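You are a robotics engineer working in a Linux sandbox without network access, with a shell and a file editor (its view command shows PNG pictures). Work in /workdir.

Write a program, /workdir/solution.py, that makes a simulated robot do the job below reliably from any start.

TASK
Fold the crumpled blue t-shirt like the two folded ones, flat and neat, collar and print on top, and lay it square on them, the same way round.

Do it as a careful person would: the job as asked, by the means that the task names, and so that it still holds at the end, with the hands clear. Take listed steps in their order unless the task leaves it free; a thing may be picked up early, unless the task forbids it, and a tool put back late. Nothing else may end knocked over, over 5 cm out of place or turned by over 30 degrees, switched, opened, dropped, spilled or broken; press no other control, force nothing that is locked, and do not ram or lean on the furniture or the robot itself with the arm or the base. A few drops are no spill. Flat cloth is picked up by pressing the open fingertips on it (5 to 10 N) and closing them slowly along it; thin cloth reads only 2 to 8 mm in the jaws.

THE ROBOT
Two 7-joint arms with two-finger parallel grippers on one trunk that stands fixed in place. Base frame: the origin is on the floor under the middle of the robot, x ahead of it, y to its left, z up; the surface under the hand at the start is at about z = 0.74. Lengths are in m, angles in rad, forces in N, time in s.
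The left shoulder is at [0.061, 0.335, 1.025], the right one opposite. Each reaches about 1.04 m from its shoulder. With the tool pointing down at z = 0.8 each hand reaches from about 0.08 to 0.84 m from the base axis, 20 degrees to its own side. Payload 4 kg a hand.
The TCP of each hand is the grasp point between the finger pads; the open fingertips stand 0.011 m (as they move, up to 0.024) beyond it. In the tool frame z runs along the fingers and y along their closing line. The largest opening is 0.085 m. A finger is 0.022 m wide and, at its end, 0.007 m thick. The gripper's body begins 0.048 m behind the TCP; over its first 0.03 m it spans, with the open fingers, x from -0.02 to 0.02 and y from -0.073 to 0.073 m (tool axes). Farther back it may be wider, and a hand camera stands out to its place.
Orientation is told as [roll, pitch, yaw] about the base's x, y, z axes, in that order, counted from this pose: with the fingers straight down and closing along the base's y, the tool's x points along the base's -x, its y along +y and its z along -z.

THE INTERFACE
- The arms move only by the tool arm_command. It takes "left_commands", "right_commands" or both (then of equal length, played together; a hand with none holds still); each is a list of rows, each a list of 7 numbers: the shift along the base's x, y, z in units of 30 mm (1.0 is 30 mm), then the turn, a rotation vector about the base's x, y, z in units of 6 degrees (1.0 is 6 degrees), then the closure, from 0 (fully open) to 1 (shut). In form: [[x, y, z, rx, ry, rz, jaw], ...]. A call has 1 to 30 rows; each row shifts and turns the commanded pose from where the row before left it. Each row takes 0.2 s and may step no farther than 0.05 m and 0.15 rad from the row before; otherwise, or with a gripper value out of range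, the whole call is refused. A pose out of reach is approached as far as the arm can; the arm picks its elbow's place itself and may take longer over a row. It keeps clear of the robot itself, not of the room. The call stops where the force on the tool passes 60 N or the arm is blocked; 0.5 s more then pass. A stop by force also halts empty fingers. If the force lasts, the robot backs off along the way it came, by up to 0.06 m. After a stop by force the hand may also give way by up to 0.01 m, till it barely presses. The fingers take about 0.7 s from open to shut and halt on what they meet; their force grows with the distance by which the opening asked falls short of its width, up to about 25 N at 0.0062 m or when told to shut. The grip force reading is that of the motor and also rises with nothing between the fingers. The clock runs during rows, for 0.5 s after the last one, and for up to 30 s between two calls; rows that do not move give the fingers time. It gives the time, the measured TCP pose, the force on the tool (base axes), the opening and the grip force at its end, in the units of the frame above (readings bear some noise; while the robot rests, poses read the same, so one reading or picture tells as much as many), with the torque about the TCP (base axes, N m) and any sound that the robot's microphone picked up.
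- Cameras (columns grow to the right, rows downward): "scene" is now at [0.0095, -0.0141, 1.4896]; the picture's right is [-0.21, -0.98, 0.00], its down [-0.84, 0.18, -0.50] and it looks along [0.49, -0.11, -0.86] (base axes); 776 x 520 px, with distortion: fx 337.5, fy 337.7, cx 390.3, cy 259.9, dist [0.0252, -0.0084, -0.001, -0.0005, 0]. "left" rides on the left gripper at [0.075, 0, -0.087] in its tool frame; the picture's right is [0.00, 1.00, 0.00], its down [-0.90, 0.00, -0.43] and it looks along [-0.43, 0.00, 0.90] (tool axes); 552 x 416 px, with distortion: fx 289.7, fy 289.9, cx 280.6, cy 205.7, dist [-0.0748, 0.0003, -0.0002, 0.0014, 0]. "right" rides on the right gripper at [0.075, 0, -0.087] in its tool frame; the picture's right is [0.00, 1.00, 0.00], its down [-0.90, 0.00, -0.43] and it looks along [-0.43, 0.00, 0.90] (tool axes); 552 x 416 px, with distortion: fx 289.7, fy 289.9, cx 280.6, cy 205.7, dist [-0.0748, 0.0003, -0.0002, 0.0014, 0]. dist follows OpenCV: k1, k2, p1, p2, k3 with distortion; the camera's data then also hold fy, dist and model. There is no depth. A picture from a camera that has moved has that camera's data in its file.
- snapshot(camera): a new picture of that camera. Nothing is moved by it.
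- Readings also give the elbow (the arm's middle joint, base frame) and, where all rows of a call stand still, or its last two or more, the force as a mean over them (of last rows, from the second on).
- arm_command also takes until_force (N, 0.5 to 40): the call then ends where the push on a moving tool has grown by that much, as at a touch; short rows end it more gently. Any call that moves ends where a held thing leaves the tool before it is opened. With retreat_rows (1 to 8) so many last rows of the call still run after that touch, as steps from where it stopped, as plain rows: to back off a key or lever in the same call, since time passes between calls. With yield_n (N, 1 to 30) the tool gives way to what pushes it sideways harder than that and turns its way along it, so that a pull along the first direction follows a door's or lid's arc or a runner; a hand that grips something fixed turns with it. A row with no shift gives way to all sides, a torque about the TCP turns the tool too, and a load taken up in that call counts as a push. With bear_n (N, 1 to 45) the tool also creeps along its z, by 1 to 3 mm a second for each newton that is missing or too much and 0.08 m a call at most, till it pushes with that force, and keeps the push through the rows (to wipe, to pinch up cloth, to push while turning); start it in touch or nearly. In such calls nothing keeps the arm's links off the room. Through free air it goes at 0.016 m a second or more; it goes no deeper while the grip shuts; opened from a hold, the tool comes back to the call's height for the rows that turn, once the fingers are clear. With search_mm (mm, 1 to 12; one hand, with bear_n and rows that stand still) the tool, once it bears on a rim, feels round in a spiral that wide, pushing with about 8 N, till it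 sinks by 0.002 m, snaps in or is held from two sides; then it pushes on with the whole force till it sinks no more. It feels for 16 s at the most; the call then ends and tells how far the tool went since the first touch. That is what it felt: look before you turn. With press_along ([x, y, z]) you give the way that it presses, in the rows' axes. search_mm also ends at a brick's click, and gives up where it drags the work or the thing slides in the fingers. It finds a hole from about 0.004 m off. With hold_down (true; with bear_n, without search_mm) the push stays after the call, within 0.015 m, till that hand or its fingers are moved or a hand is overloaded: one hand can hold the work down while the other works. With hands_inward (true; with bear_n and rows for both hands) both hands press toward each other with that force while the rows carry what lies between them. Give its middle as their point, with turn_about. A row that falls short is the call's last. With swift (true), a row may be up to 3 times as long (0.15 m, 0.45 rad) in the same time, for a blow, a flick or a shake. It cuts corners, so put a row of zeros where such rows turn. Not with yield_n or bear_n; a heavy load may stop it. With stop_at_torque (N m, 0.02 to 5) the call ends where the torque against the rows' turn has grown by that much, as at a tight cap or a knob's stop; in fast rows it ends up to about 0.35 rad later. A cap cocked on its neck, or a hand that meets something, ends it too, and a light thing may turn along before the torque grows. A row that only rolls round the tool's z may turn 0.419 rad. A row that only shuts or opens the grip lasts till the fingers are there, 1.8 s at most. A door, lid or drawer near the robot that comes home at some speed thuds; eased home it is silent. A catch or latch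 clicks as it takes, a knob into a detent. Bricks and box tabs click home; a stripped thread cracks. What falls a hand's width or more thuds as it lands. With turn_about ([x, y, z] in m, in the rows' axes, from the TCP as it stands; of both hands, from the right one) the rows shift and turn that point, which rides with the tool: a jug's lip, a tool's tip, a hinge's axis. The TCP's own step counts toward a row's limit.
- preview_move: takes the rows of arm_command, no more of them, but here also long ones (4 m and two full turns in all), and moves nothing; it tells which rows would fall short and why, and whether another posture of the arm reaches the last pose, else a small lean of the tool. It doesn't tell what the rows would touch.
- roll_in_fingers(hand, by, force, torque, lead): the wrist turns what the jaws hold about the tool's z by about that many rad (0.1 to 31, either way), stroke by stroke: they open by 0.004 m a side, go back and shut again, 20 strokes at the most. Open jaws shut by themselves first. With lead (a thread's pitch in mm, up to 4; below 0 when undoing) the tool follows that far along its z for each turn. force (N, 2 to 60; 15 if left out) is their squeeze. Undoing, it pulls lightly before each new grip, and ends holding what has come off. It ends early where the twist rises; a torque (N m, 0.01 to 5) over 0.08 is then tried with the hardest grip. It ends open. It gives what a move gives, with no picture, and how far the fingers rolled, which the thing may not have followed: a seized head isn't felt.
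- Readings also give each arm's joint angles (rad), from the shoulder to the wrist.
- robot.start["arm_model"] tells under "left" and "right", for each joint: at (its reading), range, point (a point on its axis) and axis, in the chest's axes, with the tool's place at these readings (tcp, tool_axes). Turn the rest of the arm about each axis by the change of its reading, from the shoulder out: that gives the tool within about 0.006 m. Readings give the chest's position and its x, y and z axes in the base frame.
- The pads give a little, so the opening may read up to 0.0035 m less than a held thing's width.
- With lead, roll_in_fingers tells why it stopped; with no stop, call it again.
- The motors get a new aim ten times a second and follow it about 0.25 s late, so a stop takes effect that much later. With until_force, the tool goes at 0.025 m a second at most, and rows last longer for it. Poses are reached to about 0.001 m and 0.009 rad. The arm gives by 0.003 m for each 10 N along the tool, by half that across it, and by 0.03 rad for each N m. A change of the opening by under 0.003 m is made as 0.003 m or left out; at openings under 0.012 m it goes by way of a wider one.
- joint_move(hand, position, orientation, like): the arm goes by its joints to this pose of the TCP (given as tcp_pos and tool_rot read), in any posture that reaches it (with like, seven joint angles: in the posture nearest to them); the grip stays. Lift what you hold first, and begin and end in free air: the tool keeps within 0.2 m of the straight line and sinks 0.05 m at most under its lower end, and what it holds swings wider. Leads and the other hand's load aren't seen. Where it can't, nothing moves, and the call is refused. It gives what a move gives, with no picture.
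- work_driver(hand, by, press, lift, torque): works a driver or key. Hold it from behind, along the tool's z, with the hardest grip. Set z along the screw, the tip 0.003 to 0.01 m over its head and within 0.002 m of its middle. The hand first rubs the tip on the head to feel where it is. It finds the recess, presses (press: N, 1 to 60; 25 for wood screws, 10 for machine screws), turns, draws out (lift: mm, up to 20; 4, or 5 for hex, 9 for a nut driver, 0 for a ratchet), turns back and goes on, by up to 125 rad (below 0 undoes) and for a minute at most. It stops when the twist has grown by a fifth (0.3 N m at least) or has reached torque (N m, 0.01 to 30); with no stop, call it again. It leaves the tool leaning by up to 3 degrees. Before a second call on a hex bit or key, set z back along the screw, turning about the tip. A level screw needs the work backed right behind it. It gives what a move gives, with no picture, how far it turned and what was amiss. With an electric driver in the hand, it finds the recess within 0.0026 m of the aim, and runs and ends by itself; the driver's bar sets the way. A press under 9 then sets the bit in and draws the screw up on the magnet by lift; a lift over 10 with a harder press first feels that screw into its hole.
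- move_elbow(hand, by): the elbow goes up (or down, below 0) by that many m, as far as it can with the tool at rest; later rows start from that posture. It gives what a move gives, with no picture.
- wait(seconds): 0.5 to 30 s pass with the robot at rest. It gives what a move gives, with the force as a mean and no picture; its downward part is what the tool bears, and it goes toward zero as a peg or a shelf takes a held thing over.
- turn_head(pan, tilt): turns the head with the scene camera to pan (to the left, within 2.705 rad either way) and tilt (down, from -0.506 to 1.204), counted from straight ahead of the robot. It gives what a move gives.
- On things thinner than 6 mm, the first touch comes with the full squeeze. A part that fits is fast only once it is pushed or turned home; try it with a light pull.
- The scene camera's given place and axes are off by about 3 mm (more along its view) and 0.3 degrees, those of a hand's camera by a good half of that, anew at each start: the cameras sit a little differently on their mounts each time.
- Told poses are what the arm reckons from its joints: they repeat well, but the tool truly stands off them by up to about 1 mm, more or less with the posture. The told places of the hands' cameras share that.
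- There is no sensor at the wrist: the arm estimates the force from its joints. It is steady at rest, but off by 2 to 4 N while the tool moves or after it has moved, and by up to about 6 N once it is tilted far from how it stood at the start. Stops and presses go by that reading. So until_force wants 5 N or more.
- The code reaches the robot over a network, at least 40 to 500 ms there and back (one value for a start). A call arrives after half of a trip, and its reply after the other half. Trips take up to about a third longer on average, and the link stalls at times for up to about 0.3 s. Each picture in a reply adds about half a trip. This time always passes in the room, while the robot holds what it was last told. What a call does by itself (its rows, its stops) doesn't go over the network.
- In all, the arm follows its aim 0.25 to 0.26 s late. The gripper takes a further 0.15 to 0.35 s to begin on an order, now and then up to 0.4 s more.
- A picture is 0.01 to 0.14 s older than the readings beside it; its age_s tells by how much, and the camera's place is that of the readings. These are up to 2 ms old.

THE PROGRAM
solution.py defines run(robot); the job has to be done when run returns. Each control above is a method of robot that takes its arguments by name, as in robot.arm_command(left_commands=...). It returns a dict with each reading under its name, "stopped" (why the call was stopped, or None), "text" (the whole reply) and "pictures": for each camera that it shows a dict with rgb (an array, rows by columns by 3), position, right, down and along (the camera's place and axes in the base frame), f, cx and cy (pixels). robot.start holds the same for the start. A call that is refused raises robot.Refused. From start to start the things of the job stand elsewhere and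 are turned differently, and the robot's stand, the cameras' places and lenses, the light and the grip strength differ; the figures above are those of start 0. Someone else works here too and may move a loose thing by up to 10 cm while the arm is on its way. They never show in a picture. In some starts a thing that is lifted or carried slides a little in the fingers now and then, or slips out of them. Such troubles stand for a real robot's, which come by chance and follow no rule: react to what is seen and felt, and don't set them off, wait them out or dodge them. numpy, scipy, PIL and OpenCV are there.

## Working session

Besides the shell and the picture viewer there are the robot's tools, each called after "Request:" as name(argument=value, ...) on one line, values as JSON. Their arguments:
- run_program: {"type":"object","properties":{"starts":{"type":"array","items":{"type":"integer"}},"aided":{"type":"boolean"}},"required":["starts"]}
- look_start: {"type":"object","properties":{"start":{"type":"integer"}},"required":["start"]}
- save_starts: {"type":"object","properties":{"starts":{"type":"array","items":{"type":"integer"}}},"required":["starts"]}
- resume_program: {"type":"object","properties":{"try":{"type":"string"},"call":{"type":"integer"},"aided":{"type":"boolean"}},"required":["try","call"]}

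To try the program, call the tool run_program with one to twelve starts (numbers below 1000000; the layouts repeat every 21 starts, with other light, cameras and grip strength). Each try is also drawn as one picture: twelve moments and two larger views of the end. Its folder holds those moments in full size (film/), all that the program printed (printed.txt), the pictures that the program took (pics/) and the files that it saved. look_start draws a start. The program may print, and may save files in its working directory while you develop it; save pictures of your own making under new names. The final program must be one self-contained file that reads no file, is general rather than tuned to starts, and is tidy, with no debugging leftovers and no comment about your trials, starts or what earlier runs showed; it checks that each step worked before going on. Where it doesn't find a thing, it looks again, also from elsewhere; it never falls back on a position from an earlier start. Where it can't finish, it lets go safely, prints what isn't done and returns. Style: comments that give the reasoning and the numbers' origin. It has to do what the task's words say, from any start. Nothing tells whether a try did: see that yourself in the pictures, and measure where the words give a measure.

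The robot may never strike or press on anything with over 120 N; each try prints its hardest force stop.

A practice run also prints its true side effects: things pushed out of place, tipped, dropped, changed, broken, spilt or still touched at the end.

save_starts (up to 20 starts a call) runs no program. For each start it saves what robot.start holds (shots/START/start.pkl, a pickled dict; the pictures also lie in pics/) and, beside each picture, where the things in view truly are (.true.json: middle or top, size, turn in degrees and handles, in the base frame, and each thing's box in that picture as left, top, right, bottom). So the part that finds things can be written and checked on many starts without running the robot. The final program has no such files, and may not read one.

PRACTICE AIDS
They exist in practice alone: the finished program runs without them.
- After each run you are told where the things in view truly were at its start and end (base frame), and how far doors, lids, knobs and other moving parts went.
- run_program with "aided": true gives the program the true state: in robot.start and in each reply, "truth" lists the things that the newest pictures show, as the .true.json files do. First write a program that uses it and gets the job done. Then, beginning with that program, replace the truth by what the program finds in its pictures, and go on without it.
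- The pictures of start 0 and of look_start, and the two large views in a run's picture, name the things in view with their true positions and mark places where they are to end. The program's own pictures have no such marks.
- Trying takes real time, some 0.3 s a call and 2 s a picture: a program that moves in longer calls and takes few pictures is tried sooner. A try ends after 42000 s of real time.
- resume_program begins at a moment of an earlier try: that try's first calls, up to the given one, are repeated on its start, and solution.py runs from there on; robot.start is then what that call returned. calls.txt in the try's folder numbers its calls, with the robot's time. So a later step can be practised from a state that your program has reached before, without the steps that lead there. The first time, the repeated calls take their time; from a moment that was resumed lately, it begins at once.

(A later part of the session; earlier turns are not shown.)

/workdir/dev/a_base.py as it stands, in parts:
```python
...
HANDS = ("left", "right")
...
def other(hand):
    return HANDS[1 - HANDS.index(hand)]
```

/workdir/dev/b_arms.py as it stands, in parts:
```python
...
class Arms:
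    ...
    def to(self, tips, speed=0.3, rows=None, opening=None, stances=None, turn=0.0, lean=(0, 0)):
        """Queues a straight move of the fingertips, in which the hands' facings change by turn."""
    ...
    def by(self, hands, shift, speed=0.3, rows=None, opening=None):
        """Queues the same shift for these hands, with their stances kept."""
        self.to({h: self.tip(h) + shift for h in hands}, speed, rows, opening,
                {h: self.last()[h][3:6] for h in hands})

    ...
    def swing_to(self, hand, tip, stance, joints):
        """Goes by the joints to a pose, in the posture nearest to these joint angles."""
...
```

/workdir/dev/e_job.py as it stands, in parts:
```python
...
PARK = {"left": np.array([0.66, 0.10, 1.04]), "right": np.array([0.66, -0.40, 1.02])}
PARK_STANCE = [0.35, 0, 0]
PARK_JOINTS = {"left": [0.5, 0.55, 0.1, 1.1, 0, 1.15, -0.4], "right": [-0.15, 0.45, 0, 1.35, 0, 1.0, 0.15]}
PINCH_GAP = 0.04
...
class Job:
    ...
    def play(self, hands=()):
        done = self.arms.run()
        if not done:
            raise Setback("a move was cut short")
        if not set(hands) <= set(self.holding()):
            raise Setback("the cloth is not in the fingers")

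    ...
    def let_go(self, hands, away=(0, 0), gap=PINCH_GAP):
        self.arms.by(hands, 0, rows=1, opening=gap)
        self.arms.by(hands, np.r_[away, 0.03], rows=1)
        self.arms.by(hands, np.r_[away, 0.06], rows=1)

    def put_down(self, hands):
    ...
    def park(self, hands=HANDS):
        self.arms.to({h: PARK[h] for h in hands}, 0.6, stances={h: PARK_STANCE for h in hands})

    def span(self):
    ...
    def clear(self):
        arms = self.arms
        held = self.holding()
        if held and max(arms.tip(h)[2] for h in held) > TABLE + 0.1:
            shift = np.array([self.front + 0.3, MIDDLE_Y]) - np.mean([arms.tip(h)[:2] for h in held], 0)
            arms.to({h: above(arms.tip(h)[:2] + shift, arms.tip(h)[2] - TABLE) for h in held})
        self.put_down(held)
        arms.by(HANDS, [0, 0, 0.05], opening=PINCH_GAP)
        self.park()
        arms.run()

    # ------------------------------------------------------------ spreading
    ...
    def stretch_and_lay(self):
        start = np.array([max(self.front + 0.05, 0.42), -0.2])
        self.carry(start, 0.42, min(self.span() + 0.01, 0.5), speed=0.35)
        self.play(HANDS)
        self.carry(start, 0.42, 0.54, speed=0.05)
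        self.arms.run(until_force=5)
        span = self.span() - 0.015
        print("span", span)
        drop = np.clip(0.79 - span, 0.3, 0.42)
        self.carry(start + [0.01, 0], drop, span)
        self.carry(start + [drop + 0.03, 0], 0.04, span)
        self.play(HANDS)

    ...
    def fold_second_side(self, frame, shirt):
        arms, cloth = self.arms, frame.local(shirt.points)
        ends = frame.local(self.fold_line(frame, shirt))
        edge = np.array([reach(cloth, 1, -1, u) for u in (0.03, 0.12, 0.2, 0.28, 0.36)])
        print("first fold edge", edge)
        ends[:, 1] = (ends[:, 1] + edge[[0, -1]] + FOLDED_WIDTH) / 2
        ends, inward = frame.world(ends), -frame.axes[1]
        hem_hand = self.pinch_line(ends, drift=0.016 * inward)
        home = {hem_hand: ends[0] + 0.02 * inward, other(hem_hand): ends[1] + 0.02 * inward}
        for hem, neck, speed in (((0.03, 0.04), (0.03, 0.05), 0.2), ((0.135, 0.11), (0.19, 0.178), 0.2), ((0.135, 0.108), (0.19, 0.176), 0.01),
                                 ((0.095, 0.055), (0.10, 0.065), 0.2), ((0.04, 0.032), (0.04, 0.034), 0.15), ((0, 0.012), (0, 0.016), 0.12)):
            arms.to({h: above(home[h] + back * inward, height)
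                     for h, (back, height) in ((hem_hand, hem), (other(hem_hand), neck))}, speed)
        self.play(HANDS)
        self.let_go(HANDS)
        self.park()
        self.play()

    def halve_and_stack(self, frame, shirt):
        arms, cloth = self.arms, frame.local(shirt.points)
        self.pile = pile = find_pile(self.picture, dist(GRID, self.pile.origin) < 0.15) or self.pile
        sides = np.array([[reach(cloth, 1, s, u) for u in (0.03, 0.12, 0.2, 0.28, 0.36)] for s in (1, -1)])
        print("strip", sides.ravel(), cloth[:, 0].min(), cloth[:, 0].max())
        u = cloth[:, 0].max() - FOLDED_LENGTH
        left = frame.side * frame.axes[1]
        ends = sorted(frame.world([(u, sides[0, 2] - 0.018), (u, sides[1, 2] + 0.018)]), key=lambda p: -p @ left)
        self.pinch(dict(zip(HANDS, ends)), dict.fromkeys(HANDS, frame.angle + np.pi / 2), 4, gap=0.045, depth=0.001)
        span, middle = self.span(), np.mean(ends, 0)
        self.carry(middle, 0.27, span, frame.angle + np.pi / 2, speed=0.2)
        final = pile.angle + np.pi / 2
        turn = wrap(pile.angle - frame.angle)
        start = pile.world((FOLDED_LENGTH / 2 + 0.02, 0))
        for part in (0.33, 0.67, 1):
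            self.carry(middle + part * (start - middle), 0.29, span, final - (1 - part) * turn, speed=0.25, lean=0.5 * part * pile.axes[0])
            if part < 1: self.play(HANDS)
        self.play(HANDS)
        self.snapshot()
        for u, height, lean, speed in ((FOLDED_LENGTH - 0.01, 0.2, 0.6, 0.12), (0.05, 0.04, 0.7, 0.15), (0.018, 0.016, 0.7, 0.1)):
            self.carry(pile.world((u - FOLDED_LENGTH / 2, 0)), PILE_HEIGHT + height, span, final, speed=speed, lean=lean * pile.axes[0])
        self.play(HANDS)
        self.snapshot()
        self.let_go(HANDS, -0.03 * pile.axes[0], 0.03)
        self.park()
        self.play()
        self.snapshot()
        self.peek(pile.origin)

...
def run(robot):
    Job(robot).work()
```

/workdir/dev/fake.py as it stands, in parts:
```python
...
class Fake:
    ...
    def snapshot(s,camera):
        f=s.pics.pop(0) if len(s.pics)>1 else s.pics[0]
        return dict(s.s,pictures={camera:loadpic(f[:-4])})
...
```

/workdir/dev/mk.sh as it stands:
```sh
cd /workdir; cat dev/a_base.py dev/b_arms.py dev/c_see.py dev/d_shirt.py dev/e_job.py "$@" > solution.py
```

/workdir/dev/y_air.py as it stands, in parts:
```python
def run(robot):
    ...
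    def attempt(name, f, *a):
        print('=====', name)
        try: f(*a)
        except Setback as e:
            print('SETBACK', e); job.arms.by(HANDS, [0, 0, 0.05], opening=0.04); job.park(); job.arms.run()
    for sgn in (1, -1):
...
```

```bash
cd /workdir; k=19; f=runs/008_start$k/pics/006_scene.png; V=right UP=0 python3 dev/fake.py $k $f | grep -v '^ *$' | awk '/===== stack/{n++} n==2' | cut -c1-170
```

```text
===== stack
strip [ 0.093  0.093  0.093  0.093  0.093 -0.093 -0.093 -0.093 -0.093 -0.093] -8.383618760849027e-16 0.42999999999999955
         [-0.07  0.54 -0.02  1.34  0.    1.05  0.04] w [ 0.58 -0.36  1.29] e [ 0.28 -0.35  1.39]
         [ 0.02  0.65 -0.02  1.3   0.01  1.11 -0.05] w [ 0.61 -0.31  1.24] e [ 0.32 -0.33  1.36]
         [ 0.09  0.78 -0.01  1.23  0.    1.18 -0.12] w [ 0.64 -0.27  1.19] e [ 0.36 -0.31  1.32]
         [ 0.16  0.94 -0.02  1.11 -0.02  1.27 -0.19] w [ 0.67 -0.23  1.13] e [ 0.4  -0.28  1.27]
         [ 0.16  1.   -0.02  1.14 -0.02  1.17 -0.18] w [ 0.67 -0.23  1.08] e [ 0.41 -0.28  1.25]
         [ 0.16  1.02 -0.02  1.15 -0.02  1.15 -0.18] w [ 0.67 -0.23  1.07] e [ 0.41 -0.28  1.25]
         [ 0.16  1.02 -0.02  1.15 -0.02  1.15 -0.18] w [ 0.67 -0.23  1.07] e [ 0.42 -0.28  1.24]
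         [ 0.16  1.02 -0.02  1.15 -0.02  1.15 -0.18] w [ 0.67 -0.23  1.07] e [ 0.41 -0.28  1.25]
         [ 0.16  1.02 -0.01  1.15 -0.02  1.15 -0.18] w [ 0.67 -0.23  1.07] e [ 0.41 -0.28  1.24]
         [ 0.16  1.02 -0.01  1.15 -0.02  1.15 -0.18] w [ 0.67 -0.23  1.07] e [ 0.41 -0.28  1.25]
         [ 0.16  1.02 -0.01  1.15 -0.02  1.15 -0.18] w [ 0.67 -0.23  1.07] e [ 0.41 -0.28  1.25]
         [ 0.16  1.02 -0.01  1.15 -0.03  1.15 -0.18] w [ 0.67 -0.23  1.07] e [ 0.41 -0.28  1.25]
#26 [5s t=81.4] arm_command play<pinch<halve_and_stack 12 
     l [ 0.46  -0.225  0.741] face -0.03 z 0.24,-0.01 F [0.0, 0.0, 0.0] o 0.003 0.0 elb [ 0.22 -0.    1.22]
     r [ 0.61  -0.225  0.741] face -0.02 z -0.18,0.00 F [0.0, 0.0, 0.0] o 0.003 0.2 elb [ 0.41 -0.28  1.25]
         [ 0.14  0.95 -0.02  1.16 -0.04  1.19 -0.17] w [ 0.66 -0.23  1.11] e [ 0.4  -0.29  1.27]
         [ 0.13  0.89 -0.04  1.15 -0.05  1.24 -0.16] w [ 0.66 -0.24  1.15] e [ 0.38 -0.29  1.29]
         [ 0.11  0.84 -0.05  1.14 -0.06  1.3  -0.15] w [ 0.66 -0.25  1.19] e [ 0.37 -0.3   1.31]
         [ 0.09  0.79 -0.06  1.11 -0.07  1.36 -0.14] w [ 0.65 -0.26  1.22] e [ 0.36 -0.31  1.32]
         [ 0.07  0.74 -0.08  1.06 -0.08  1.43 -0.14] w [ 0.65 -0.26  1.26] e [ 0.34 -0.31  1.33]
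         [ 0.06  0.71 -0.09  1.   -0.09  1.5  -0.14] w [ 0.64 -0.27  1.3 ] e [ 0.33 -0.32  1.34]
         [ 0.04  0.69 -0.11  0.93 -0.1   1.59 -0.15] w [ 0.64 -0.28  1.34] e [ 0.33 -0.33  1.35]
         [ 0.07  0.69 -0.1   0.91 -0.09  1.58 -0.29] w [ 0.64 -0.26  1.34] e [ 0.33 -0.32  1.35]
         [ 0.11  0.69 -0.08  0.89 -0.08  1.57 -0.42] w [ 0.64 -0.25  1.35] e [ 0.33 -0.31  1.35]
         [ 0.15  0.7  -0.06  0.86 -0.08  1.56 -0.56] w [ 0.64 -0.23  1.35] e [ 0.33 -0.3   1.35]
         [ 0.19  0.71 -0.04  0.83 -0.07  1.55 -0.69] w [ 0.64 -0.21  1.35] e [ 0.33 -0.28  1.35]
         [ 0.22  0.72 -0.01  0.8  -0.07  1.55 -0.83] w [ 0.63 -0.2   1.36] e [ 0.33 -0.27  1.34]
         [ 0.26  0.73  0.02  0.77 -0.07  1.55 -0.96] w [ 0.63 -0.18  1.36] e [ 0.33 -0.26  1.34]
#27 [6s t=85.0] arm_command play<halve_and_stack<attempt 13 
     l [ 0.545 -0.057  1.03 ] face -0.71 z 0.31,-0.23 F [0.0, 0.0, 0.0] o 0.003 0.0 elb [0.21 0.22 1.4 ]
     r [ 0.661 -0.152  1.03 ] face -0.71 z 0.08,0.08 F [0.0, 0.0, 0.0] o 0.003 0.2 elb [ 0.33 -0.26  1.34]
         [ 0.3   0.73  0.04  0.77 -0.08  1.52 -1.1 ] w [ 0.63 -0.16  1.36] e [ 0.33 -0.25  1.34]
         [ 0.34  0.73  0.07  0.78 -0.09  1.49 -1.23] w [ 0.63 -0.15  1.36] e [ 0.33 -0.24  1.34]
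         [ 0.38  0.73  0.11  0.78 -0.1   1.46 -1.37] w [ 0.62 -0.13  1.36] e [ 0.32 -0.23  1.34]
         [ 0.42  0.74  0.15  0.77 -0.12  1.44 -1.5 ] w [ 0.62 -0.11  1.36] e [ 0.32 -0.22  1.34]
         [ 0.47  0.74  0.19  0.77 -0.13  1.41 -1.63] w [ 0.61 -0.1   1.35] e [ 0.32 -0.21  1.33]
         [ 0.51  0.75  0.24  0.76 -0.16  1.39 -1.76] w [ 0.61 -0.08  1.35] e [ 0.31 -0.19  1.33]
#28 [6s t=87.2] arm_command play<halve_and_stack<attempt 6 
     l [0.659 0.093 1.03 ] face -1.37 z 0.31,-0.31 F [0.0, 0.0, 0.0] o 0.003 0.0 elb [0.27 0.32 1.39]
     r [ 0.686 -0.054  1.03 ] face -1.42 z 0.24,0.08 F [0.0, 0.0, 0.0] o 0.003 0.2 elb [ 0.31 -0.19  1.33]
     WARN left elbow y 0.34
         [ 0.58  0.72  0.29  0.85 -0.18  1.27 -1.88] w [ 0.59 -0.07  1.35] e [ 0.3  -0.18  1.34]
         [ 0.65  0.69  0.36  0.94 -0.22  1.15 -2.  ] w [ 0.57 -0.05  1.34] e [ 0.28 -0.17  1.35]
         [ 0.73  0.68  0.45  1.01 -0.27  1.03 -2.11] w [ 0.55 -0.04  1.33] e [ 0.26 -0.16  1.35]
         [ 0.83  0.68  0.55  1.08 -0.34  0.93 -2.21] w [ 0.54 -0.03  1.32] e [ 0.25 -0.14  1.35]
         [ 0.92  0.69  0.67  1.14 -0.43  0.83 -2.3 ] w [ 0.52 -0.01  1.3 ] e [ 0.23 -0.12  1.35]
         [ 1.02  0.72  0.79  1.19 -0.55  0.74 -2.36] w [0.51 0.   1.29] e [ 0.21 -0.09  1.34]
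#29 [6s t=89.4] arm_command play<halve_and_stack<attempt 6 
     l [0.777 0.206 1.03 ] face -2.11 z 0.31,-0.16 F [0.0, 0.0, 0.0] o 0.003 0.0 elb [0.37 0.34 1.31]
     r [0.704 0.075 1.03 ] face -2.22 z 0.59,0.22 F [0.0, 0.0, 0.0] o 0.003 0.2 elb [ 0.21 -0.09  1.34]
     WARN left elbow y 0.36
         [ 1.14  0.75  0.91  1.29 -0.63  0.65 -2.33] w [0.48 0.01 1.26] e [ 0.19 -0.07  1.33]
         [ 1.25  0.8   1.02  1.37 -0.72  0.57 -2.29] w [0.46 0.03 1.24] e [ 0.16 -0.04  1.31]
         [ 1.34  0.87  1.11  1.44 -0.82  0.5  -2.25] w [0.44 0.04 1.21] e [ 0.14 -0.02  1.29]
         [ 1.4   0.92  1.17  1.48 -0.9   0.52 -2.23] w [0.42 0.05 1.19] e [0.13 0.   1.28]
         [ 1.46  0.97  1.22  1.5  -0.96  0.53 -2.23] w [0.41 0.07 1.18] e [0.11 0.02 1.26]
         [ 1.51  1.02  1.25  1.52 -1.01  0.54 -2.24] w [0.39 0.08 1.16] e [0.09 0.03 1.24]
         [ 1.55  1.07  1.27  1.54 -1.03  0.55 -2.26] w [0.38 0.09 1.14] e [0.08 0.04 1.22]
         [ 1.59  1.11  1.28  1.54 -1.05  0.57 -2.3 ] w [0.36 0.11 1.12] e [0.06 0.05 1.21]
         [ 1.63  1.16  1.29  1.55 -1.06  0.58 -2.34] w [0.35 0.12 1.11] e [0.05 0.06 1.19]
         [ 1.66  1.2   1.29  1.55 -1.07  0.59 -2.39] w [0.33 0.13 1.09] e [0.03 0.06 1.17]
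         [ 1.69  1.25  1.3   1.54 -1.07  0.61 -2.44] w [0.31 0.14 1.07] e [0.02 0.07 1.15]
         [ 1.7   1.27  1.32  1.5  -1.04  0.68 -2.49] w [0.31 0.16 1.07] e [0.02 0.07 1.14]
         [ 1.7   1.29  1.33  1.45 -1.01  0.74 -2.54] w [0.31 0.17 1.07] e [0.02 0.07 1.13]
         [ 1.7   1.31  1.33  1.4  -0.98  0.8  -2.59] w [0.31 0.18 1.06] e [0.02 0.08 1.13]
     WARN right elbow x 0.02
#30 [6s t=93.2] arm_command play<halve_and_stack<attempt 14 
     l [0.579 0.316 0.797] face -2.10 z -0.16,0.16 F [0.0, 0.0, 0.0] o 0.003 0.0 elb [0.38 0.36 1.29]
     r [0.506 0.185 0.797] face -2.20 z 0.60,0.00 F [0.0, 0.0, 0.0] o 0.003 0.2 elb [0.02 0.08 1.13]
     WARN left elbow y 0.38
         [ 1.7   1.31  1.33  1.4  -0.98  0.8  -2.59] w [0.31 0.18 1.06] e [0.02 0.08 1.13]
         [ 1.75  1.28  1.38  1.38 -0.93  0.88 -2.65] w [0.28 0.2  1.09] e [-0.    0.07  1.14]
         [ 1.8   1.22  1.46  1.32 -0.85  1.01 -2.71] w [0.25 0.21 1.15] e [-0.02  0.06  1.16]
         [ 1.77  1.06  1.4   1.53 -0.82  0.88 -2.26] w [0.29 0.14 1.18] e [-0.    0.04  1.22]
         [ 1.7   0.89  1.33  1.68 -0.74  0.76 -1.84] w [0.33 0.06 1.2 ] e [ 0.03 -0.    1.29]
         [ 1.56  0.71  1.25  1.78 -0.63  0.68 -1.47] w [ 0.36 -0.02  1.22] e [ 0.07 -0.05  1.34]
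         [ 1.37  0.55  1.13  1.81 -0.51  0.65 -1.12] w [ 0.4  -0.09  1.25] e [ 0.11 -0.11  1.38]
         [ 1.1   0.44  0.98  1.79 -0.41  0.68 -0.76] w [ 0.43 -0.17  1.27] e [ 0.15 -0.17  1.4 ]
         [ 0.78  0.39  0.82  1.7  -0.38  0.76 -0.36] w [ 0.47 -0.25  1.29] e [ 0.18 -0.22  1.41]
         [ 0.48  0.42  0.69  1.56 -0.39  0.89  0.05] w [ 0.51 -0.32  1.31] e [ 0.22 -0.26  1.41]
         [ 0.21  0.48  0.59  1.36 -0.41  1.05  0.42] w [ 0.55 -0.4   1.33] e [ 0.26 -0.29  1.4 ]
     WARN right limit 0.89 elbow x -0.02
#31 [6s t=96.4] arm_command play<halve_and_stack<attempt 11 
     l [0.66 0.1  1.04] face -0.00 z 0.34,-0.00 F [0.0, 0.0, 0.0] o 0.029999984999999996 0.0 elb [0.26 0.23 1.38]
     r [ 0.66 -0.4   1.02] face 0.00 z 0.34,0.00 F [0.0, 0.0, 0.0] o 0.029999984999999996 0.2 elb [ 0.26 -0.29  1.4 ]
```

```bash
cd /workdir; python3 - <<'E'
p='dev/e_job.py'; s=open(p).read()
s=s.replace('''        self.arms.by(hands, np.r_[away, 0.03], rows=1)
        self.arms.by(hands, np.r_[away, 0.06], rows=1)
''','''        self.arms.by(hands, np.r_[away, 0.03], rows=1)
        self.arms.by(hands, [0, 0, 0.06], rows=1)
''')
s=s.replace("self.let_go(HANDS, -0.03 * pile.axes[0], 0.03)","self.let_go(HANDS, -0.02 * pile.axes[0], 0.03)")
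s=s.replace('''        self.arms.to({h: PARK[h] for h in hands}, 0.6, stances={h: PARK_STANCE for h in hands})
''','''        """Ends the queued moves with the hands out of the view, and unwinds an arm that needs it."""
        arms = self.arms
        arms.to({h: PARK[h] for h in hands}, 0.6, stances={h: PARK_STANCE for h in hands})
        there = arms.run()
        if not there:
            arms.by(hands, [0, 0, 0.1], opening=PINCH_GAP)
            arms.run()
        for hand in hands:
            if not there or np.abs(np.subtract(arms.reading[hand + "_joint angles"], PARK_JOINTS[hand])).max() > 1.2:
                arms.swing_to(hand, PARK[hand], PARK_STANCE, PARK_JOINTS[hand])
''')
s=s.replace('''        self.park()
        self.play()
''','''        self.park()
''')
s=s.replace('''        self.park()
        arms.run()
''','''        self.park()
''')
open(p,'w').write(s)
E
sed -i 's/job.park(); job.arms.run()/job.park()/' dev/y_air.py
sh dev/mk.sh dev/y_air.py dev/z_debug.py
for k in 18 12 5; do f=$(ls runs/008_start$k/pics/*scene.png | tail -1); echo "=== $k $f"; UP=0 python3 dev/fake.py $k $f | grep -v '^ *$' | grep -E 'WARN|=====|SETB|Error|pile' | cut -c1-150; done
sh dev/mk.sh dev/z_debug.py; ls runs/007_start0/pics | grep scene.png; cat runs/007_start0/calls.txt | head -50
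```

```text
=== 18 runs/008_start18/pics/006_scene.png
pile [0.396 0.212] 25.312412178086273 front 0.19199999999999906
===== side
===== first
===== second
===== stack
     WARN left j2 0.12
===== first
===== second
===== stack
     WARN left elbow y 0.34
     WARN left elbow y 0.34 j2 0.14
=== 12 runs/008_start12/pics/006_scene.png
pile [0.493 0.257] 2.300839528384242 front 0.2479999999999991
===== side
===== first
===== second
===== stack
     WARN left j2 0.16
===== first
===== second
===== stack
     WARN left elbow y 0.34 j2 0.15
=== 5 runs/008_start5/pics/006_scene.png
pile [0.683 0.245] 6.89634329355491 front 0.49599999999999933
===== side
===== first
===== second
===== stack
===== first
===== second
===== stack
000_scene.png
006_scene.png
010_scene.png
017_scene.png
019_scene.png
024_scene.png
028_scene.png
034_scene.png
042_scene.png
045_scene.png
1 6.5 s joint_move
2 15.6 s joint_move
3 17.1 s turn_head
4 17.5 s snapshot
5 26.9 s arm_command
6 31.8 s arm_command
7 32.1 s snapshot
8 40.5 s arm_command
9 43.6 s arm_command
10 45.9 s arm_command
11 48.9 s arm_command
12 49.2 s snapshot
13 51.9 s arm_command
14 52.3 s snapshot
15 60.8 s arm_command
16 67.7 s arm_command
17 68.0 s snapshot
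18 71.7 s arm_command
19 75.6 s arm_command
20 76.0 s snapshot
21 84.4 s arm_command
22 88.7 s arm_command
23 92.7 s arm_command
24 93.1 s snapshot
25 96.4 s arm_command
26 96.7 s snapshot
27 102.2 s arm_command
28 107.5 s arm_command
29 111.5 s arm_command
30 111.9 s snapshot
31 114.5 s arm_command
32 114.8 s snapshot
33 115.4 s snapshot
34 121.6 s arm_command
35 123.3 s arm_command
```

```bash
cd /workdir; python3 - <<'E'
p='dev/e_job.py'; s=open(p).read()
s=s.replace('''        self.play(HANDS)
        self.let_go(HANDS, (0.02 * way, 0), 0.03)
''','''        self.play(HANDS)
        self.snapshot()  #DEV
        self.let_go(HANDS, (0.02 * way, 0), 0.03)
''')
s=s.replace('''                     for h, (back, height) in ((hem_hand, hem), (other(hem_hand), neck))}, speed)
        self.play(HANDS)
''','''                     for h, (back, height) in ((hem_hand, hem), (other(hem_hand), neck))}, speed)
            if speed == 0.01: self.play(HANDS); self.snapshot()  #DEV
        self.play(HANDS)
        self.snapshot()  #DEV
''')
open(p,'w').write(s)
E
sh dev/mk.sh dev/z_debug.py
UP=0 python3 dev/fake.py 0 runs/007_start0/pics/006_scene.png runs/007_start0/pics/010_scene.png runs/007_start0/pics/017_scene.png runs/007_start0/pics/019_scene.png runs/007_start0/pics/024_scene.png | grep -v '^ *$' | cut -c1-170 | head -70
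```

```text
q [-0.161  0.454 -0.024  1.342 -0.045  1.     0.159]
#1 [0s t=0.0] joint_move swing_to<survey<work  
     l [0.45  0.096 1.01 ] face 3.14 z 0.00,0.00 F [0.0, 0.0, 0.0] o 0.085 0.0 elb [0.22 0.3  1.41]
     r [ 0.66 -0.4   1.02] face -0.00 z 0.34,-0.00 F [0.0, 0.0, 0.0] o 0.085 0.1 elb [ 0.25 -0.46  1.38]
q [ 0.515  0.561  0.144  1.101  0.065  1.162 -0.422]
#2 [0s t=0.0] joint_move swing_to<survey<work  
     l [0.66 0.1  1.04] face -0.00 z 0.34,-0.00 F [0.0, 0.0, 0.0] o 0.085 0.0 elb [0.22 0.3  1.41]
     r [ 0.66 -0.4   1.02] face -0.00 z 0.34,-0.00 F [0.0, 0.0, 0.0] o 0.085 0.1 elb [ 0.25 -0.46  1.38]
#3 [0s t=0.0] turn_head survey<work  
#4 [0s t=0.0] snapshot snapshot<survey<work  
pile [0.435 0.211] -0.8692470473234616 front 0.18599999999999905
#5 [1s t=3.4] arm_command play<pinch<take_ends 12 
     r [ 0.501 -0.055  0.738] face 0.05 z 0.00,0.00 F [0.0, 0.0, 0.0] o 0.003 0.1 elb [ 0.33 -0.17  1.31]
     WARN right limit 0.87
#6 [1s t=7.6] arm_command play<take_ends<open_up 16 
     r [ 0.48 -0.41  0.9 ] face -0.00 z 0.00,0.00 F [0.0, 0.0, 0.0] o 0.003 0.1 elb [ 0.23 -0.35  1.41]
#7 [1s t=7.6] snapshot snapshot<look<take_ends<open_up  
#8 [1s t=11.0] arm_command play<pinch<take_ends 12 
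     l [ 0.425 -0.006  0.738] face -0.07 z 0.00,-0.00 F [0.0, 0.0, 0.0] o 0.003 0.0 elb [0.28 0.13 1.32]
     WARN left limit 0.86
#9 [1s t=13.4] arm_command play<stretch_and_lay<open_up 7 
     l [0.42  0.024 1.16 ] face -0.21 z -0.00,-0.08 F [0.0, 0.0, 0.0] o 0.003 0.0 elb [0.19 0.25 1.42]
     r [ 0.42  -0.424  1.16 ] face -0.17 z -0.07,-0.82 F [0.0, 0.0, 0.0] o 0.003 0.1 elb [ 0.15 -0.25  1.43]
     WARN left limit 0.87
#10 [1s t=15.4] arm_command stretch_and_lay<open_up<work 5 
     l [0.42 0.07 1.16] face -0.21 z 0.08,0.08 F [0.0, 0.0, 0.0] o 0.003 0.0 elb [0.17 0.25 1.42]
     r [ 0.42 -0.47  1.16] face -0.12 z -0.13,-0.86 F [0.0, 0.0, 0.0] o 0.003 0.1 elb [ 0.16 -0.17  1.4 ]
span 0.525
     WARN left limit 0.85
#11 [1s t=19.0] arm_command play<stretch_and_lay<open_up 13 
     l [0.75  0.062 0.78 ] face -0.21 z 0.16,-0.08 F [0.0, 0.0, 0.0] o 0.003 0.0 elb [0.42 0.2  1.2 ]
     r [ 0.75  -0.463  0.78 ] face -0.14 z 0.08,-0.08 F [0.0, 0.0, 0.0] o 0.003 0.1 elb [ 0.44 -0.35  1.21]
#12 [1s t=19.0] snapshot snapshot<look<open_up<work  
#13 [2s t=20.8] arm_command play<open_up<work 4 
     l [0.75  0.062 0.855] face -0.21 z 0.16,-0.08 F [0.0, 0.0, 0.0] o 0.039999980000000004 0.0 elb [0.41 0.2  1.23]
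     r [ 0.75  -0.463  0.855] face -0.14 z 0.08,0.00 F [0.0, 0.0, 0.0] o 0.039999980000000004 0.1 elb [ 0.42 -0.38  1.23]
#14 [2s t=20.8] snapshot snapshot<look<work  
#15 [2s t=24.0] arm_command play<pinch<pinch_corners 11 
     l [ 0.491 -0.123  0.738] face -0.32 z -0.00,0.00 F [0.0, 0.0, 0.0] o 0.003 0.0 elb [0.31 0.07 1.24]
     r [ 0.522 -0.366  0.738] face 0.37 z -0.00,0.00 F [0.0, 0.0, 0.0] o 0.003 0.1 elb [ 0.35 -0.35  1.33]
side lay 1.0 yellow 81 span 0.2447681013304822
     WARN left limit 0.89
     WARN right j2 0.15 short 0.027 row 10 limit 1.00 elbow x 0.06
#16 [3s t=30.0] arm_command play<lay_by_side<work 25 
     l [ 0.82  -0.048  0.755] face -0.47 z 0.38,-0.31 F [0.0, 0.0, 0.0] o 0.003 0.0 elb [0.44 0.2  1.16]
     r [ 0.82  -0.343  0.755] face 0.28 z 0.23,0.31 F [0.0, 0.0, 0.0] o 0.003 0.1 elb [ 0.44 -0.45  1.16]
#17 [3s t=32.2] arm_command park<lay_by_side<work 6 
     l [0.66 0.1  1.04] face 0.00 z 0.34,-0.00 F [0.0, 0.0, 0.0] o 0.039999980000000004 0.0 elb [0.26 0.23 1.38]
     r [ 0.66 -0.4   1.02] face -0.00 z 0.34,0.00 F [0.0, 0.0, 0.0] o 0.039999980000000004 0.1 elb [ 0.24 -0.38  1.4 ]
#18 [3s t=32.2] snapshot snapshot<look<work  
#19 [3s t=35.6] arm_command play<pinch<pinch_corners 12 
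     l [0.505 0.02  0.738] face -0.72 z -0.00,0.00 F [0.0, 0.0, 0.0] o 0.003 0.0 elb [0.34 0.17 1.29]
     r [ 0.406 -0.268  0.738] face 0.21 z -0.00,0.00 F [0.0, 0.0, 0.0] o 0.003 0.1 elb [ 0.31 -0.32  1.36]
side lay 1.0 yellow 0 span 0.304274860771037
     WARN right limit 0.96 elbow x -0.01
#20 [4s t=42.2] arm_command play<lay_by_side<work 28 
     l [ 0.82  -0.043  0.755] face -0.42 z 0.38,-0.31 F [0.0, 0.0, 0.0] o 0.003 0.0 elb [0.44 0.21 1.16]
     r [ 0.82  -0.347  0.755] face 0.57 z 0.23,0.31 F [0.0, 0.0, 0.0] o 0.003 0.1 elb [ 0.44 -0.46  1.15]
#21 [4s t=44.4] arm_command park<lay_by_side<work 6 
     l [0.66 0.1  1.04] face 0.00 z 0.34,-0.00 F [0.0, 0.0, 0.0] o 0.039999980000000004 0.0 elb [0.27 0.24 1.38]
     r [ 0.66 -0.4   1.02] face -0.00 z 0.34,0.00 F [0.0, 0.0, 0.0] o 0.039999980000000004 0.1 elb [ 0.24 -0.39  1.4 ]
#22 [4s t=44.4] snapshot snapshot<look<work  
#23 [4s t=47.8] arm_command play<pinch<pinch_corners 12 
     l [0.505 0.02  0.738] face -0.72 z -0.00,0.00 F [0.0, 0.0, 0.0] o 0.003 0.0 elb [0.34 0.17 1.29]
     r [ 0.406 -0.268  0.738] face 0.21 z -0.00,0.00 F [0.0, 0.0, 0.0] o 0.003 0.1 elb [ 0.31 -0.33  1.36]
side lay 1.0 yellow 0 span 0.304274860771037
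     WARN right limit 0.96 elbow x -0.01
#24 [5s t=54.4] arm_command play<lay_by_side<work 28 
     l [ 0.82  -0.043  0.755] face -0.42 z 0.38,-0.31 F [0.0, 0.0, 0.0] o 0.003 0.0 elb [0.44 0.21 1.16]
     r [ 0.82  -0.347  0.755] face 0.57 z 0.23,0.31 F [0.0, 0.0, 0.0] o 0.003 0.1 elb [ 0.44 -0.46  1.15]
```

```bash
cd /workdir; V=right UP=0 python3 dev/fake.py 0 runs/007_start0/pics/006_scene.png runs/007_start0/pics/010_scene.png runs/007_start0/pics/017_scene.png runs/007_start0/pics/019_scene.png runs/007_start0/pics/024_scene.png | grep -v '^ *$' | cut -c1-170 | awk '/#19 /{n++} n==1' | head -42; grep -A8 "===== side" runs/008_start18/printed.txt | cut -c1-250; grep -B1 -A5 "lay_by_side" runs/008_start18/printed.txt | cut -c1-250 | head -40
```

```text
#19 [3s t=35.6] arm_command play<pinch<pinch_corners 12 
     l [0.505 0.02  0.738] face -0.72 z -0.00,0.00 F [0.0, 0.0, 0.0] o 0.003 0.0 elb [0.34 0.17 1.29]
     r [ 0.406 -0.268  0.738] face 0.21 z -0.00,0.00 F [0.0, 0.0, 0.0] o 0.003 0.1 elb [ 0.31 -0.32  1.36]
side lay 1.0 yellow 0 span 0.304274860771037
         [-0.01  0.51 -0.25  2.13  0.25  0.52 -0.21] w [ 0.41 -0.27  1.12] e [ 0.26 -0.34  1.39]
         [-0.07  0.4  -0.31  2.08  0.19  0.69 -0.16] w [ 0.41 -0.27  1.17] e [ 0.22 -0.35  1.41]
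         [-0.32  0.34 -0.43  2.03  0.02  0.83  0.16] w [ 0.41 -0.32  1.21] e [ 0.19 -0.38  1.42]
         [-0.52  0.3  -0.49  1.96 -0.11  1.01  0.43] w [ 0.41 -0.37  1.24] e [ 0.16 -0.4   1.43]
         [-0.67  0.29 -0.51  1.87 -0.21  1.2   0.63] w [ 0.42 -0.42  1.26] e [ 0.15 -0.41  1.43]
         [-0.79  0.31 -0.53  1.78 -0.27  1.39  0.78] w [ 0.42 -0.47  1.28] e [ 0.14 -0.42  1.43]
         [-0.9   0.35 -0.56  1.68 -0.31  1.57  0.89] w [ 0.42 -0.52  1.3 ] e [ 0.14 -0.44  1.42]
         [-1.    0.4  -0.61  1.58 -0.34  1.74  0.94] w [ 0.42 -0.56  1.31] e [ 0.14 -0.47  1.41]
         [-1.11  0.37 -0.7   1.56 -0.37  1.78  0.94] w [ 0.4  -0.57  1.34] e [ 0.12 -0.47  1.42]
         [-1.22  0.34 -0.79  1.54 -0.39  1.83  0.94] w [ 0.38 -0.58  1.36] e [ 0.1  -0.46  1.42]
         [-1.34  0.33 -0.89  1.52 -0.43  1.87  0.93] w [ 0.37 -0.59  1.38] e [ 0.08 -0.46  1.43]
         [-1.47  0.32 -1.    1.48 -0.46  1.91  0.91] w [ 0.35 -0.59  1.4 ] e [ 0.06 -0.46  1.43]
         [-1.6   0.32 -1.14  1.45 -0.48  1.95  0.88] w [ 0.33 -0.6   1.42] e [ 0.05 -0.46  1.43]
         [-1.73  0.36 -1.31  1.41 -0.49  1.96  0.8 ] w [ 0.31 -0.6   1.44] e [ 0.03 -0.47  1.42]
         [-1.79  0.5  -1.48  1.48 -0.45  1.84  0.74] w [ 0.3  -0.62  1.41] e [ 0.01 -0.52  1.4 ]
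         [-1.81  0.65 -1.59  1.55 -0.4   1.72  0.67] w [ 0.3  -0.63  1.38] e [-0.01 -0.57  1.36]
         [-1.67  0.71 -1.58  1.56 -0.27  1.58  0.63] w [ 0.34 -0.62  1.36] e [ 0.02 -0.6   1.35]
         [-1.54  0.74 -1.5   1.55 -0.19  1.48  0.63] w [ 0.37 -0.61  1.33] e [ 0.06 -0.61  1.34]
         [-1.4   0.75 -1.4   1.54 -0.13  1.39  0.65] w [ 0.41 -0.6   1.31] e [ 0.1  -0.61  1.34]
         [-1.27  0.77 -1.28  1.51 -0.08  1.31  0.67] w [ 0.45 -0.59  1.29] e [ 0.14 -0.61  1.33]
         [-1.13  0.79 -1.17  1.47 -0.04  1.23  0.68] w [ 0.48 -0.57  1.26] e [ 0.18 -0.6   1.32]
         [-1.    0.83 -1.06  1.42  0.    1.16  0.69] w [ 0.52 -0.56  1.24] e [ 0.22 -0.59  1.31]
         [-0.87  0.87 -0.96  1.36  0.04  1.1   0.69] w [ 0.56 -0.54  1.21] e [ 0.26 -0.58  1.3 ]
         [-0.75  0.93 -0.86  1.27  0.08  1.06  0.69] w [ 0.59 -0.52  1.18] e [ 0.3  -0.56  1.28]
         [-0.64  0.99 -0.76  1.17  0.11  1.02  0.68] w [ 0.63 -0.51  1.15] e [ 0.34 -0.54  1.26]
         [-0.53  1.07 -0.68  1.04  0.13  1.01  0.68] w [ 0.67 -0.49  1.13] e [ 0.37 -0.52  1.23]
         [-0.42  1.16 -0.59  0.88  0.15  1.01  0.68] w [ 0.71 -0.47  1.09] e [ 0.41 -0.49  1.2 ]
         [-0.31  1.28 -0.52  0.67  0.15  1.06  0.68] w [ 0.74 -0.45  1.06] e [ 0.44 -0.46  1.15]
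     WARN right limit 0.96 elbow x -0.01
#20 [4s t=42.2] arm_command play<lay_by_side<work 28 
     l [ 0.82  -0.043  0.755] face -0.42 z 0.38,-0.31 F [0.0, 0.0, 0.0] o 0.003 0.0 elb [0.44 0.21 1.16]
     r [ 0.82  -0.347  0.755] face 0.57 z 0.23,0.31 F [0.0, 0.0, 0.0] o 0.003 0.1 elb [ 0.44 -0.46  1.15]
         [-0.31  1.27 -0.49  0.67  0.12  1.05  0.69] w [ 0.74 -0.45  1.06] e [ 0.44 -0.46  1.15]
         [-0.3   1.23 -0.46  0.65  0.09  1.1   0.69] w [ 0.74 -0.45  1.09] e [ 0.44 -0.45  1.17]
         [-0.28  1.17 -0.44  0.58  0.06  1.23  0.67] w [ 0.74 -0.45  1.15] e [ 0.43 -0.44  1.19]
         [-0.32  0.9  -0.37  0.95  0.05  1.07  0.46] w [ 0.68 -0.43  1.22] e [ 0.37 -0.44  1.29]
         [-0.31  0.67 -0.29  1.18  0.05  1.01  0.27] w [ 0.61 -0.42  1.28] e [ 0.31 -0.41  1.36]
         [-0.28  0.47 -0.22  1.34  0.07  1.    0.07] w [ 0.55 -0.4   1.33] e [ 0.24 -0.39  1.4 ]
===== side
#5 [33s t=20.9] arm_command play<pinch<pinch_corners 12 
     l [0.474 0.02  0.813] face -1.05 z 0.00,-0.00 F [-0.8, 0.3, -0.6] o 0.0 29.3 elb [0.3  0.2  1.34]
     r [ 0.299 -0.236  0.814] face -0.00 z -0.12,0.00 F [2.0, -1.9, -0.8] o 0.0 28.4 elb [ 0.22 -0.35  1.41]
side lay -1.0 yellow 35465 span 0.30919594356105495
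#6 [47s t=27.8] arm_command play<lay_by_side<attempt 28 
     l [ 0.331 -0.04   0.83 ] face -0.45 z 0.32,-0.16 F [0.2, 0.9, -0.1] o 0.0 28.8 elb [0.12 0.16 1.4 ]
     r [ 0.33 -0.35  0.83] face 0.59 z -0.08,-0.00 F [1.9, -0.9, -0.7] o 0.0 28.9 elb [ 0.19 -0.4   1.42]
#7 [53s t=30.4] arm_command play<lay_by_side<attempt 6 
side lay -1.0 yellow 35465 span 0.30919594356105495
#6 [47s t=27.8] arm_command play<lay_by_side<attempt 28 
     l [ 0.331 -0.04   0.83 ] face -0.45 z 0.32,-0.16 F [0.2, 0.9, -0.1] o 0.0 28.8 elb [0.12 0.16 1.4 ]
     r [ 0.33 -0.35  0.83] face 0.59 z -0.08,-0.00 F [1.9, -0.9, -0.7] o 0.0 28.9 elb [ 0.19 -0.4   1.42]
#7 [53s t=30.4] arm_command play<lay_by_side<attempt 6 
     l [0.42 0.22 1.12] face 0.00 z 0.25,-0.01 F [0.8, 1.0, -1.1] o 0.0401 0.1 elb [0.05 0.35 1.44]
     r [ 0.4   -0.451  1.1  ] face -0.00 z 0.25,-0.00 F [1.8, -0.2, -0.3] o 0.0401 0.1 elb [ 0.04 -0.31  1.44]
===== first
fold line [0.013 0.093 0.385 0.093]
#8 [59s t=34.4] arm_command play<pinch<pinch_line 13 Traceback (most recent call last):
  File "/workdir/dev/fake.py", line 48, in <module>
    solution.run(Fake(int(sys.argv[1]),sys.argv[2:]))
    ~~~~~~~~~~~~^^^^^^^^^^^^^^^^^^^^^^^^^^^^^^^^^^^^^
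  File "/workdir/solution.py", line 819, in run
    finally: print('\n'.join([' ' * 150] * 40))
             ~~~~~^^^^^^^^^^^^^^^^^^^^^^^^^^^^^
BrokenPipeError: [Errno 32] Broken pipe
```

Request:
run_program(starts=[0,12,19,5], aided=true)

```text
start 0: the program ran to its end; ended at 171 s after 50 calls; force stops 0; side effects: none; picture: runs/009_start0/film.png
truly, at the start (base frame, m): blue t-shirt middle [0.405, -0.12, 0.765], its own corners (two of the hem, then the upper outer ends) [[0.338, -0.109, 0.742], [0.399, -0.144, 0.767], [0.397, -0.037, 0.741], [0.37, -0.192, 0.741]], the middle of its top edge [0.487, -0.061, 0.741], 21% lying open; folded blue t-shirt middle [0.44, 0.208, 0.771], turned -90.0 degrees; folded blue t-shirt middle [0.439, 0.199, 0.75], turned -92.0 degrees
truly, at the end (base frame, m): blue t-shirt middle [0.528, -0.196, 0.745], its own corners (two of the hem, then the upper outer ends) [[0.567, 0.038, 0.747], [0.326, -0.023, 0.745], [0.324, -0.359, 0.748], [0.799, -0.23, 0.749]], the middle of its top edge [0.581, -0.383, 0.742], 90% lying open; folded blue t-shirt middle [0.44, 0.208, 0.771], turned -90.0 degrees; folded blue t-shirt middle [0.439, 0.199, 0.75], turned -92.0 degrees

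start 12: the program ran to its end; ended at 164 s after 49 calls; force stops 0; side effects: none; picture: runs/009_start12/film.png
truly, at the start (base frame, m): blue t-shirt middle [0.504, -0.079, 0.765], its own corners (two of the hem, then the upper outer ends) [[0.439, -0.094, 0.742], [0.508, -0.104, 0.767], [0.466, -0.005, 0.741], [0.499, -0.159, 0.741]], the middle of its top edge [0.559, 0.006, 0.741], 21% lying open; folded blue t-shirt middle [0.491, 0.255, 0.771], turned -87.0 degrees; folded blue t-shirt middle [0.492, 0.248, 0.75], turned -89.0 degrees
truly, at the end (base frame, m): blue t-shirt middle [0.627, -0.195, 0.744], its own corners (two of the hem, then the upper outer ends) [[0.827, -0.043, 0.742], [0.571, 0.044, 0.752], [0.359, -0.218, 0.749], [0.825, -0.364, 0.742]], the middle of its top edge [0.571, -0.379, 0.742], 90% lying open; folded blue t-shirt middle [0.491, 0.255, 0.771], turned -87.0 degrees; folded blue t-shirt middle [0.492, 0.248, 0.75], turned -89.0 degrees

start 19: the program ran to its end; ended at 193 s after 63 calls; force stops 0; side effects: none; picture: runs/009_start19/film.png
truly, at the start (base frame, m): blue t-shirt middle [0.585, -0.103, 0.765], its own corners (two of the hem, then the upper outer ends) [[0.52, -0.123, 0.742], [0.59, -0.127, 0.767], [0.54, -0.032, 0.741], [0.586, -0.183, 0.741]], the middle of its top edge [0.632, -0.014, 0.741], 21% lying open; folded blue t-shirt middle [0.626, 0.205, 0.771], turned -118.0 degrees; folded blue t-shirt middle [0.619, 0.203, 0.75], turned -121.0 degrees
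truly, at the end (base frame, m): blue t-shirt middle [0.742, -0.217, 0.747], its own corners (two of the hem, then the upper outer ends) [[0.884, -0.387, 0.765], [0.681, -0.441, 0.742], [0.476, -0.174, 0.745], [0.942, -0.106, 0.745]], the middle of its top edge [0.7, -0.057, 0.742], 79% lying open; folded blue t-shirt middle [0.626, 0.205, 0.771], turned -118.0 degrees; folded blue t-shirt middle [0.619, 0.203, 0.75], turned -121.0 degrees

start 5: the program ran to its end; ended at 111 s after 42 calls; force stops 0; side effects: club tee on the floor; picture: runs/009_start5/film.png
truly, at the start (base frame, m): blue t-shirt middle [0.681, -0.101, 0.765], its own corners (two of the hem, then the upper outer ends) [[0.62, -0.13, 0.742], [0.69, -0.124, 0.767], [0.628, -0.037, 0.741], [0.693, -0.18, 0.741]], the middle of its top edge [0.716, -0.006, 0.741], 20% lying open; folded blue t-shirt middle [0.685, 0.242, 0.771], turned -82.0 degrees; folded blue t-shirt middle [0.687, 0.239, 0.75], turned -84.0 degrees; hub axle middle [0.225, -0.58, 0.833], turned 180.0 degrees
truly, at the end (base frame, m): blue t-shirt middle [0.483, -0.182, 0.018], its own corners (two of the hem, then the upper outer ends) [[0.582, -0.401, 0.008], [0.478, -0.267, 0.004], [0.464, 0.015, 0.001], [0.422, -0.159, 0.001]], the middle of its top edge [0.474, -0.051, 0.042], 27% lying open; folded blue t-shirt middle [0.685, 0.242, 0.771], turned -82.0 degrees; folded blue t-shirt middle [0.687, 0.239, 0.75], turned -84.0 degrees
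```

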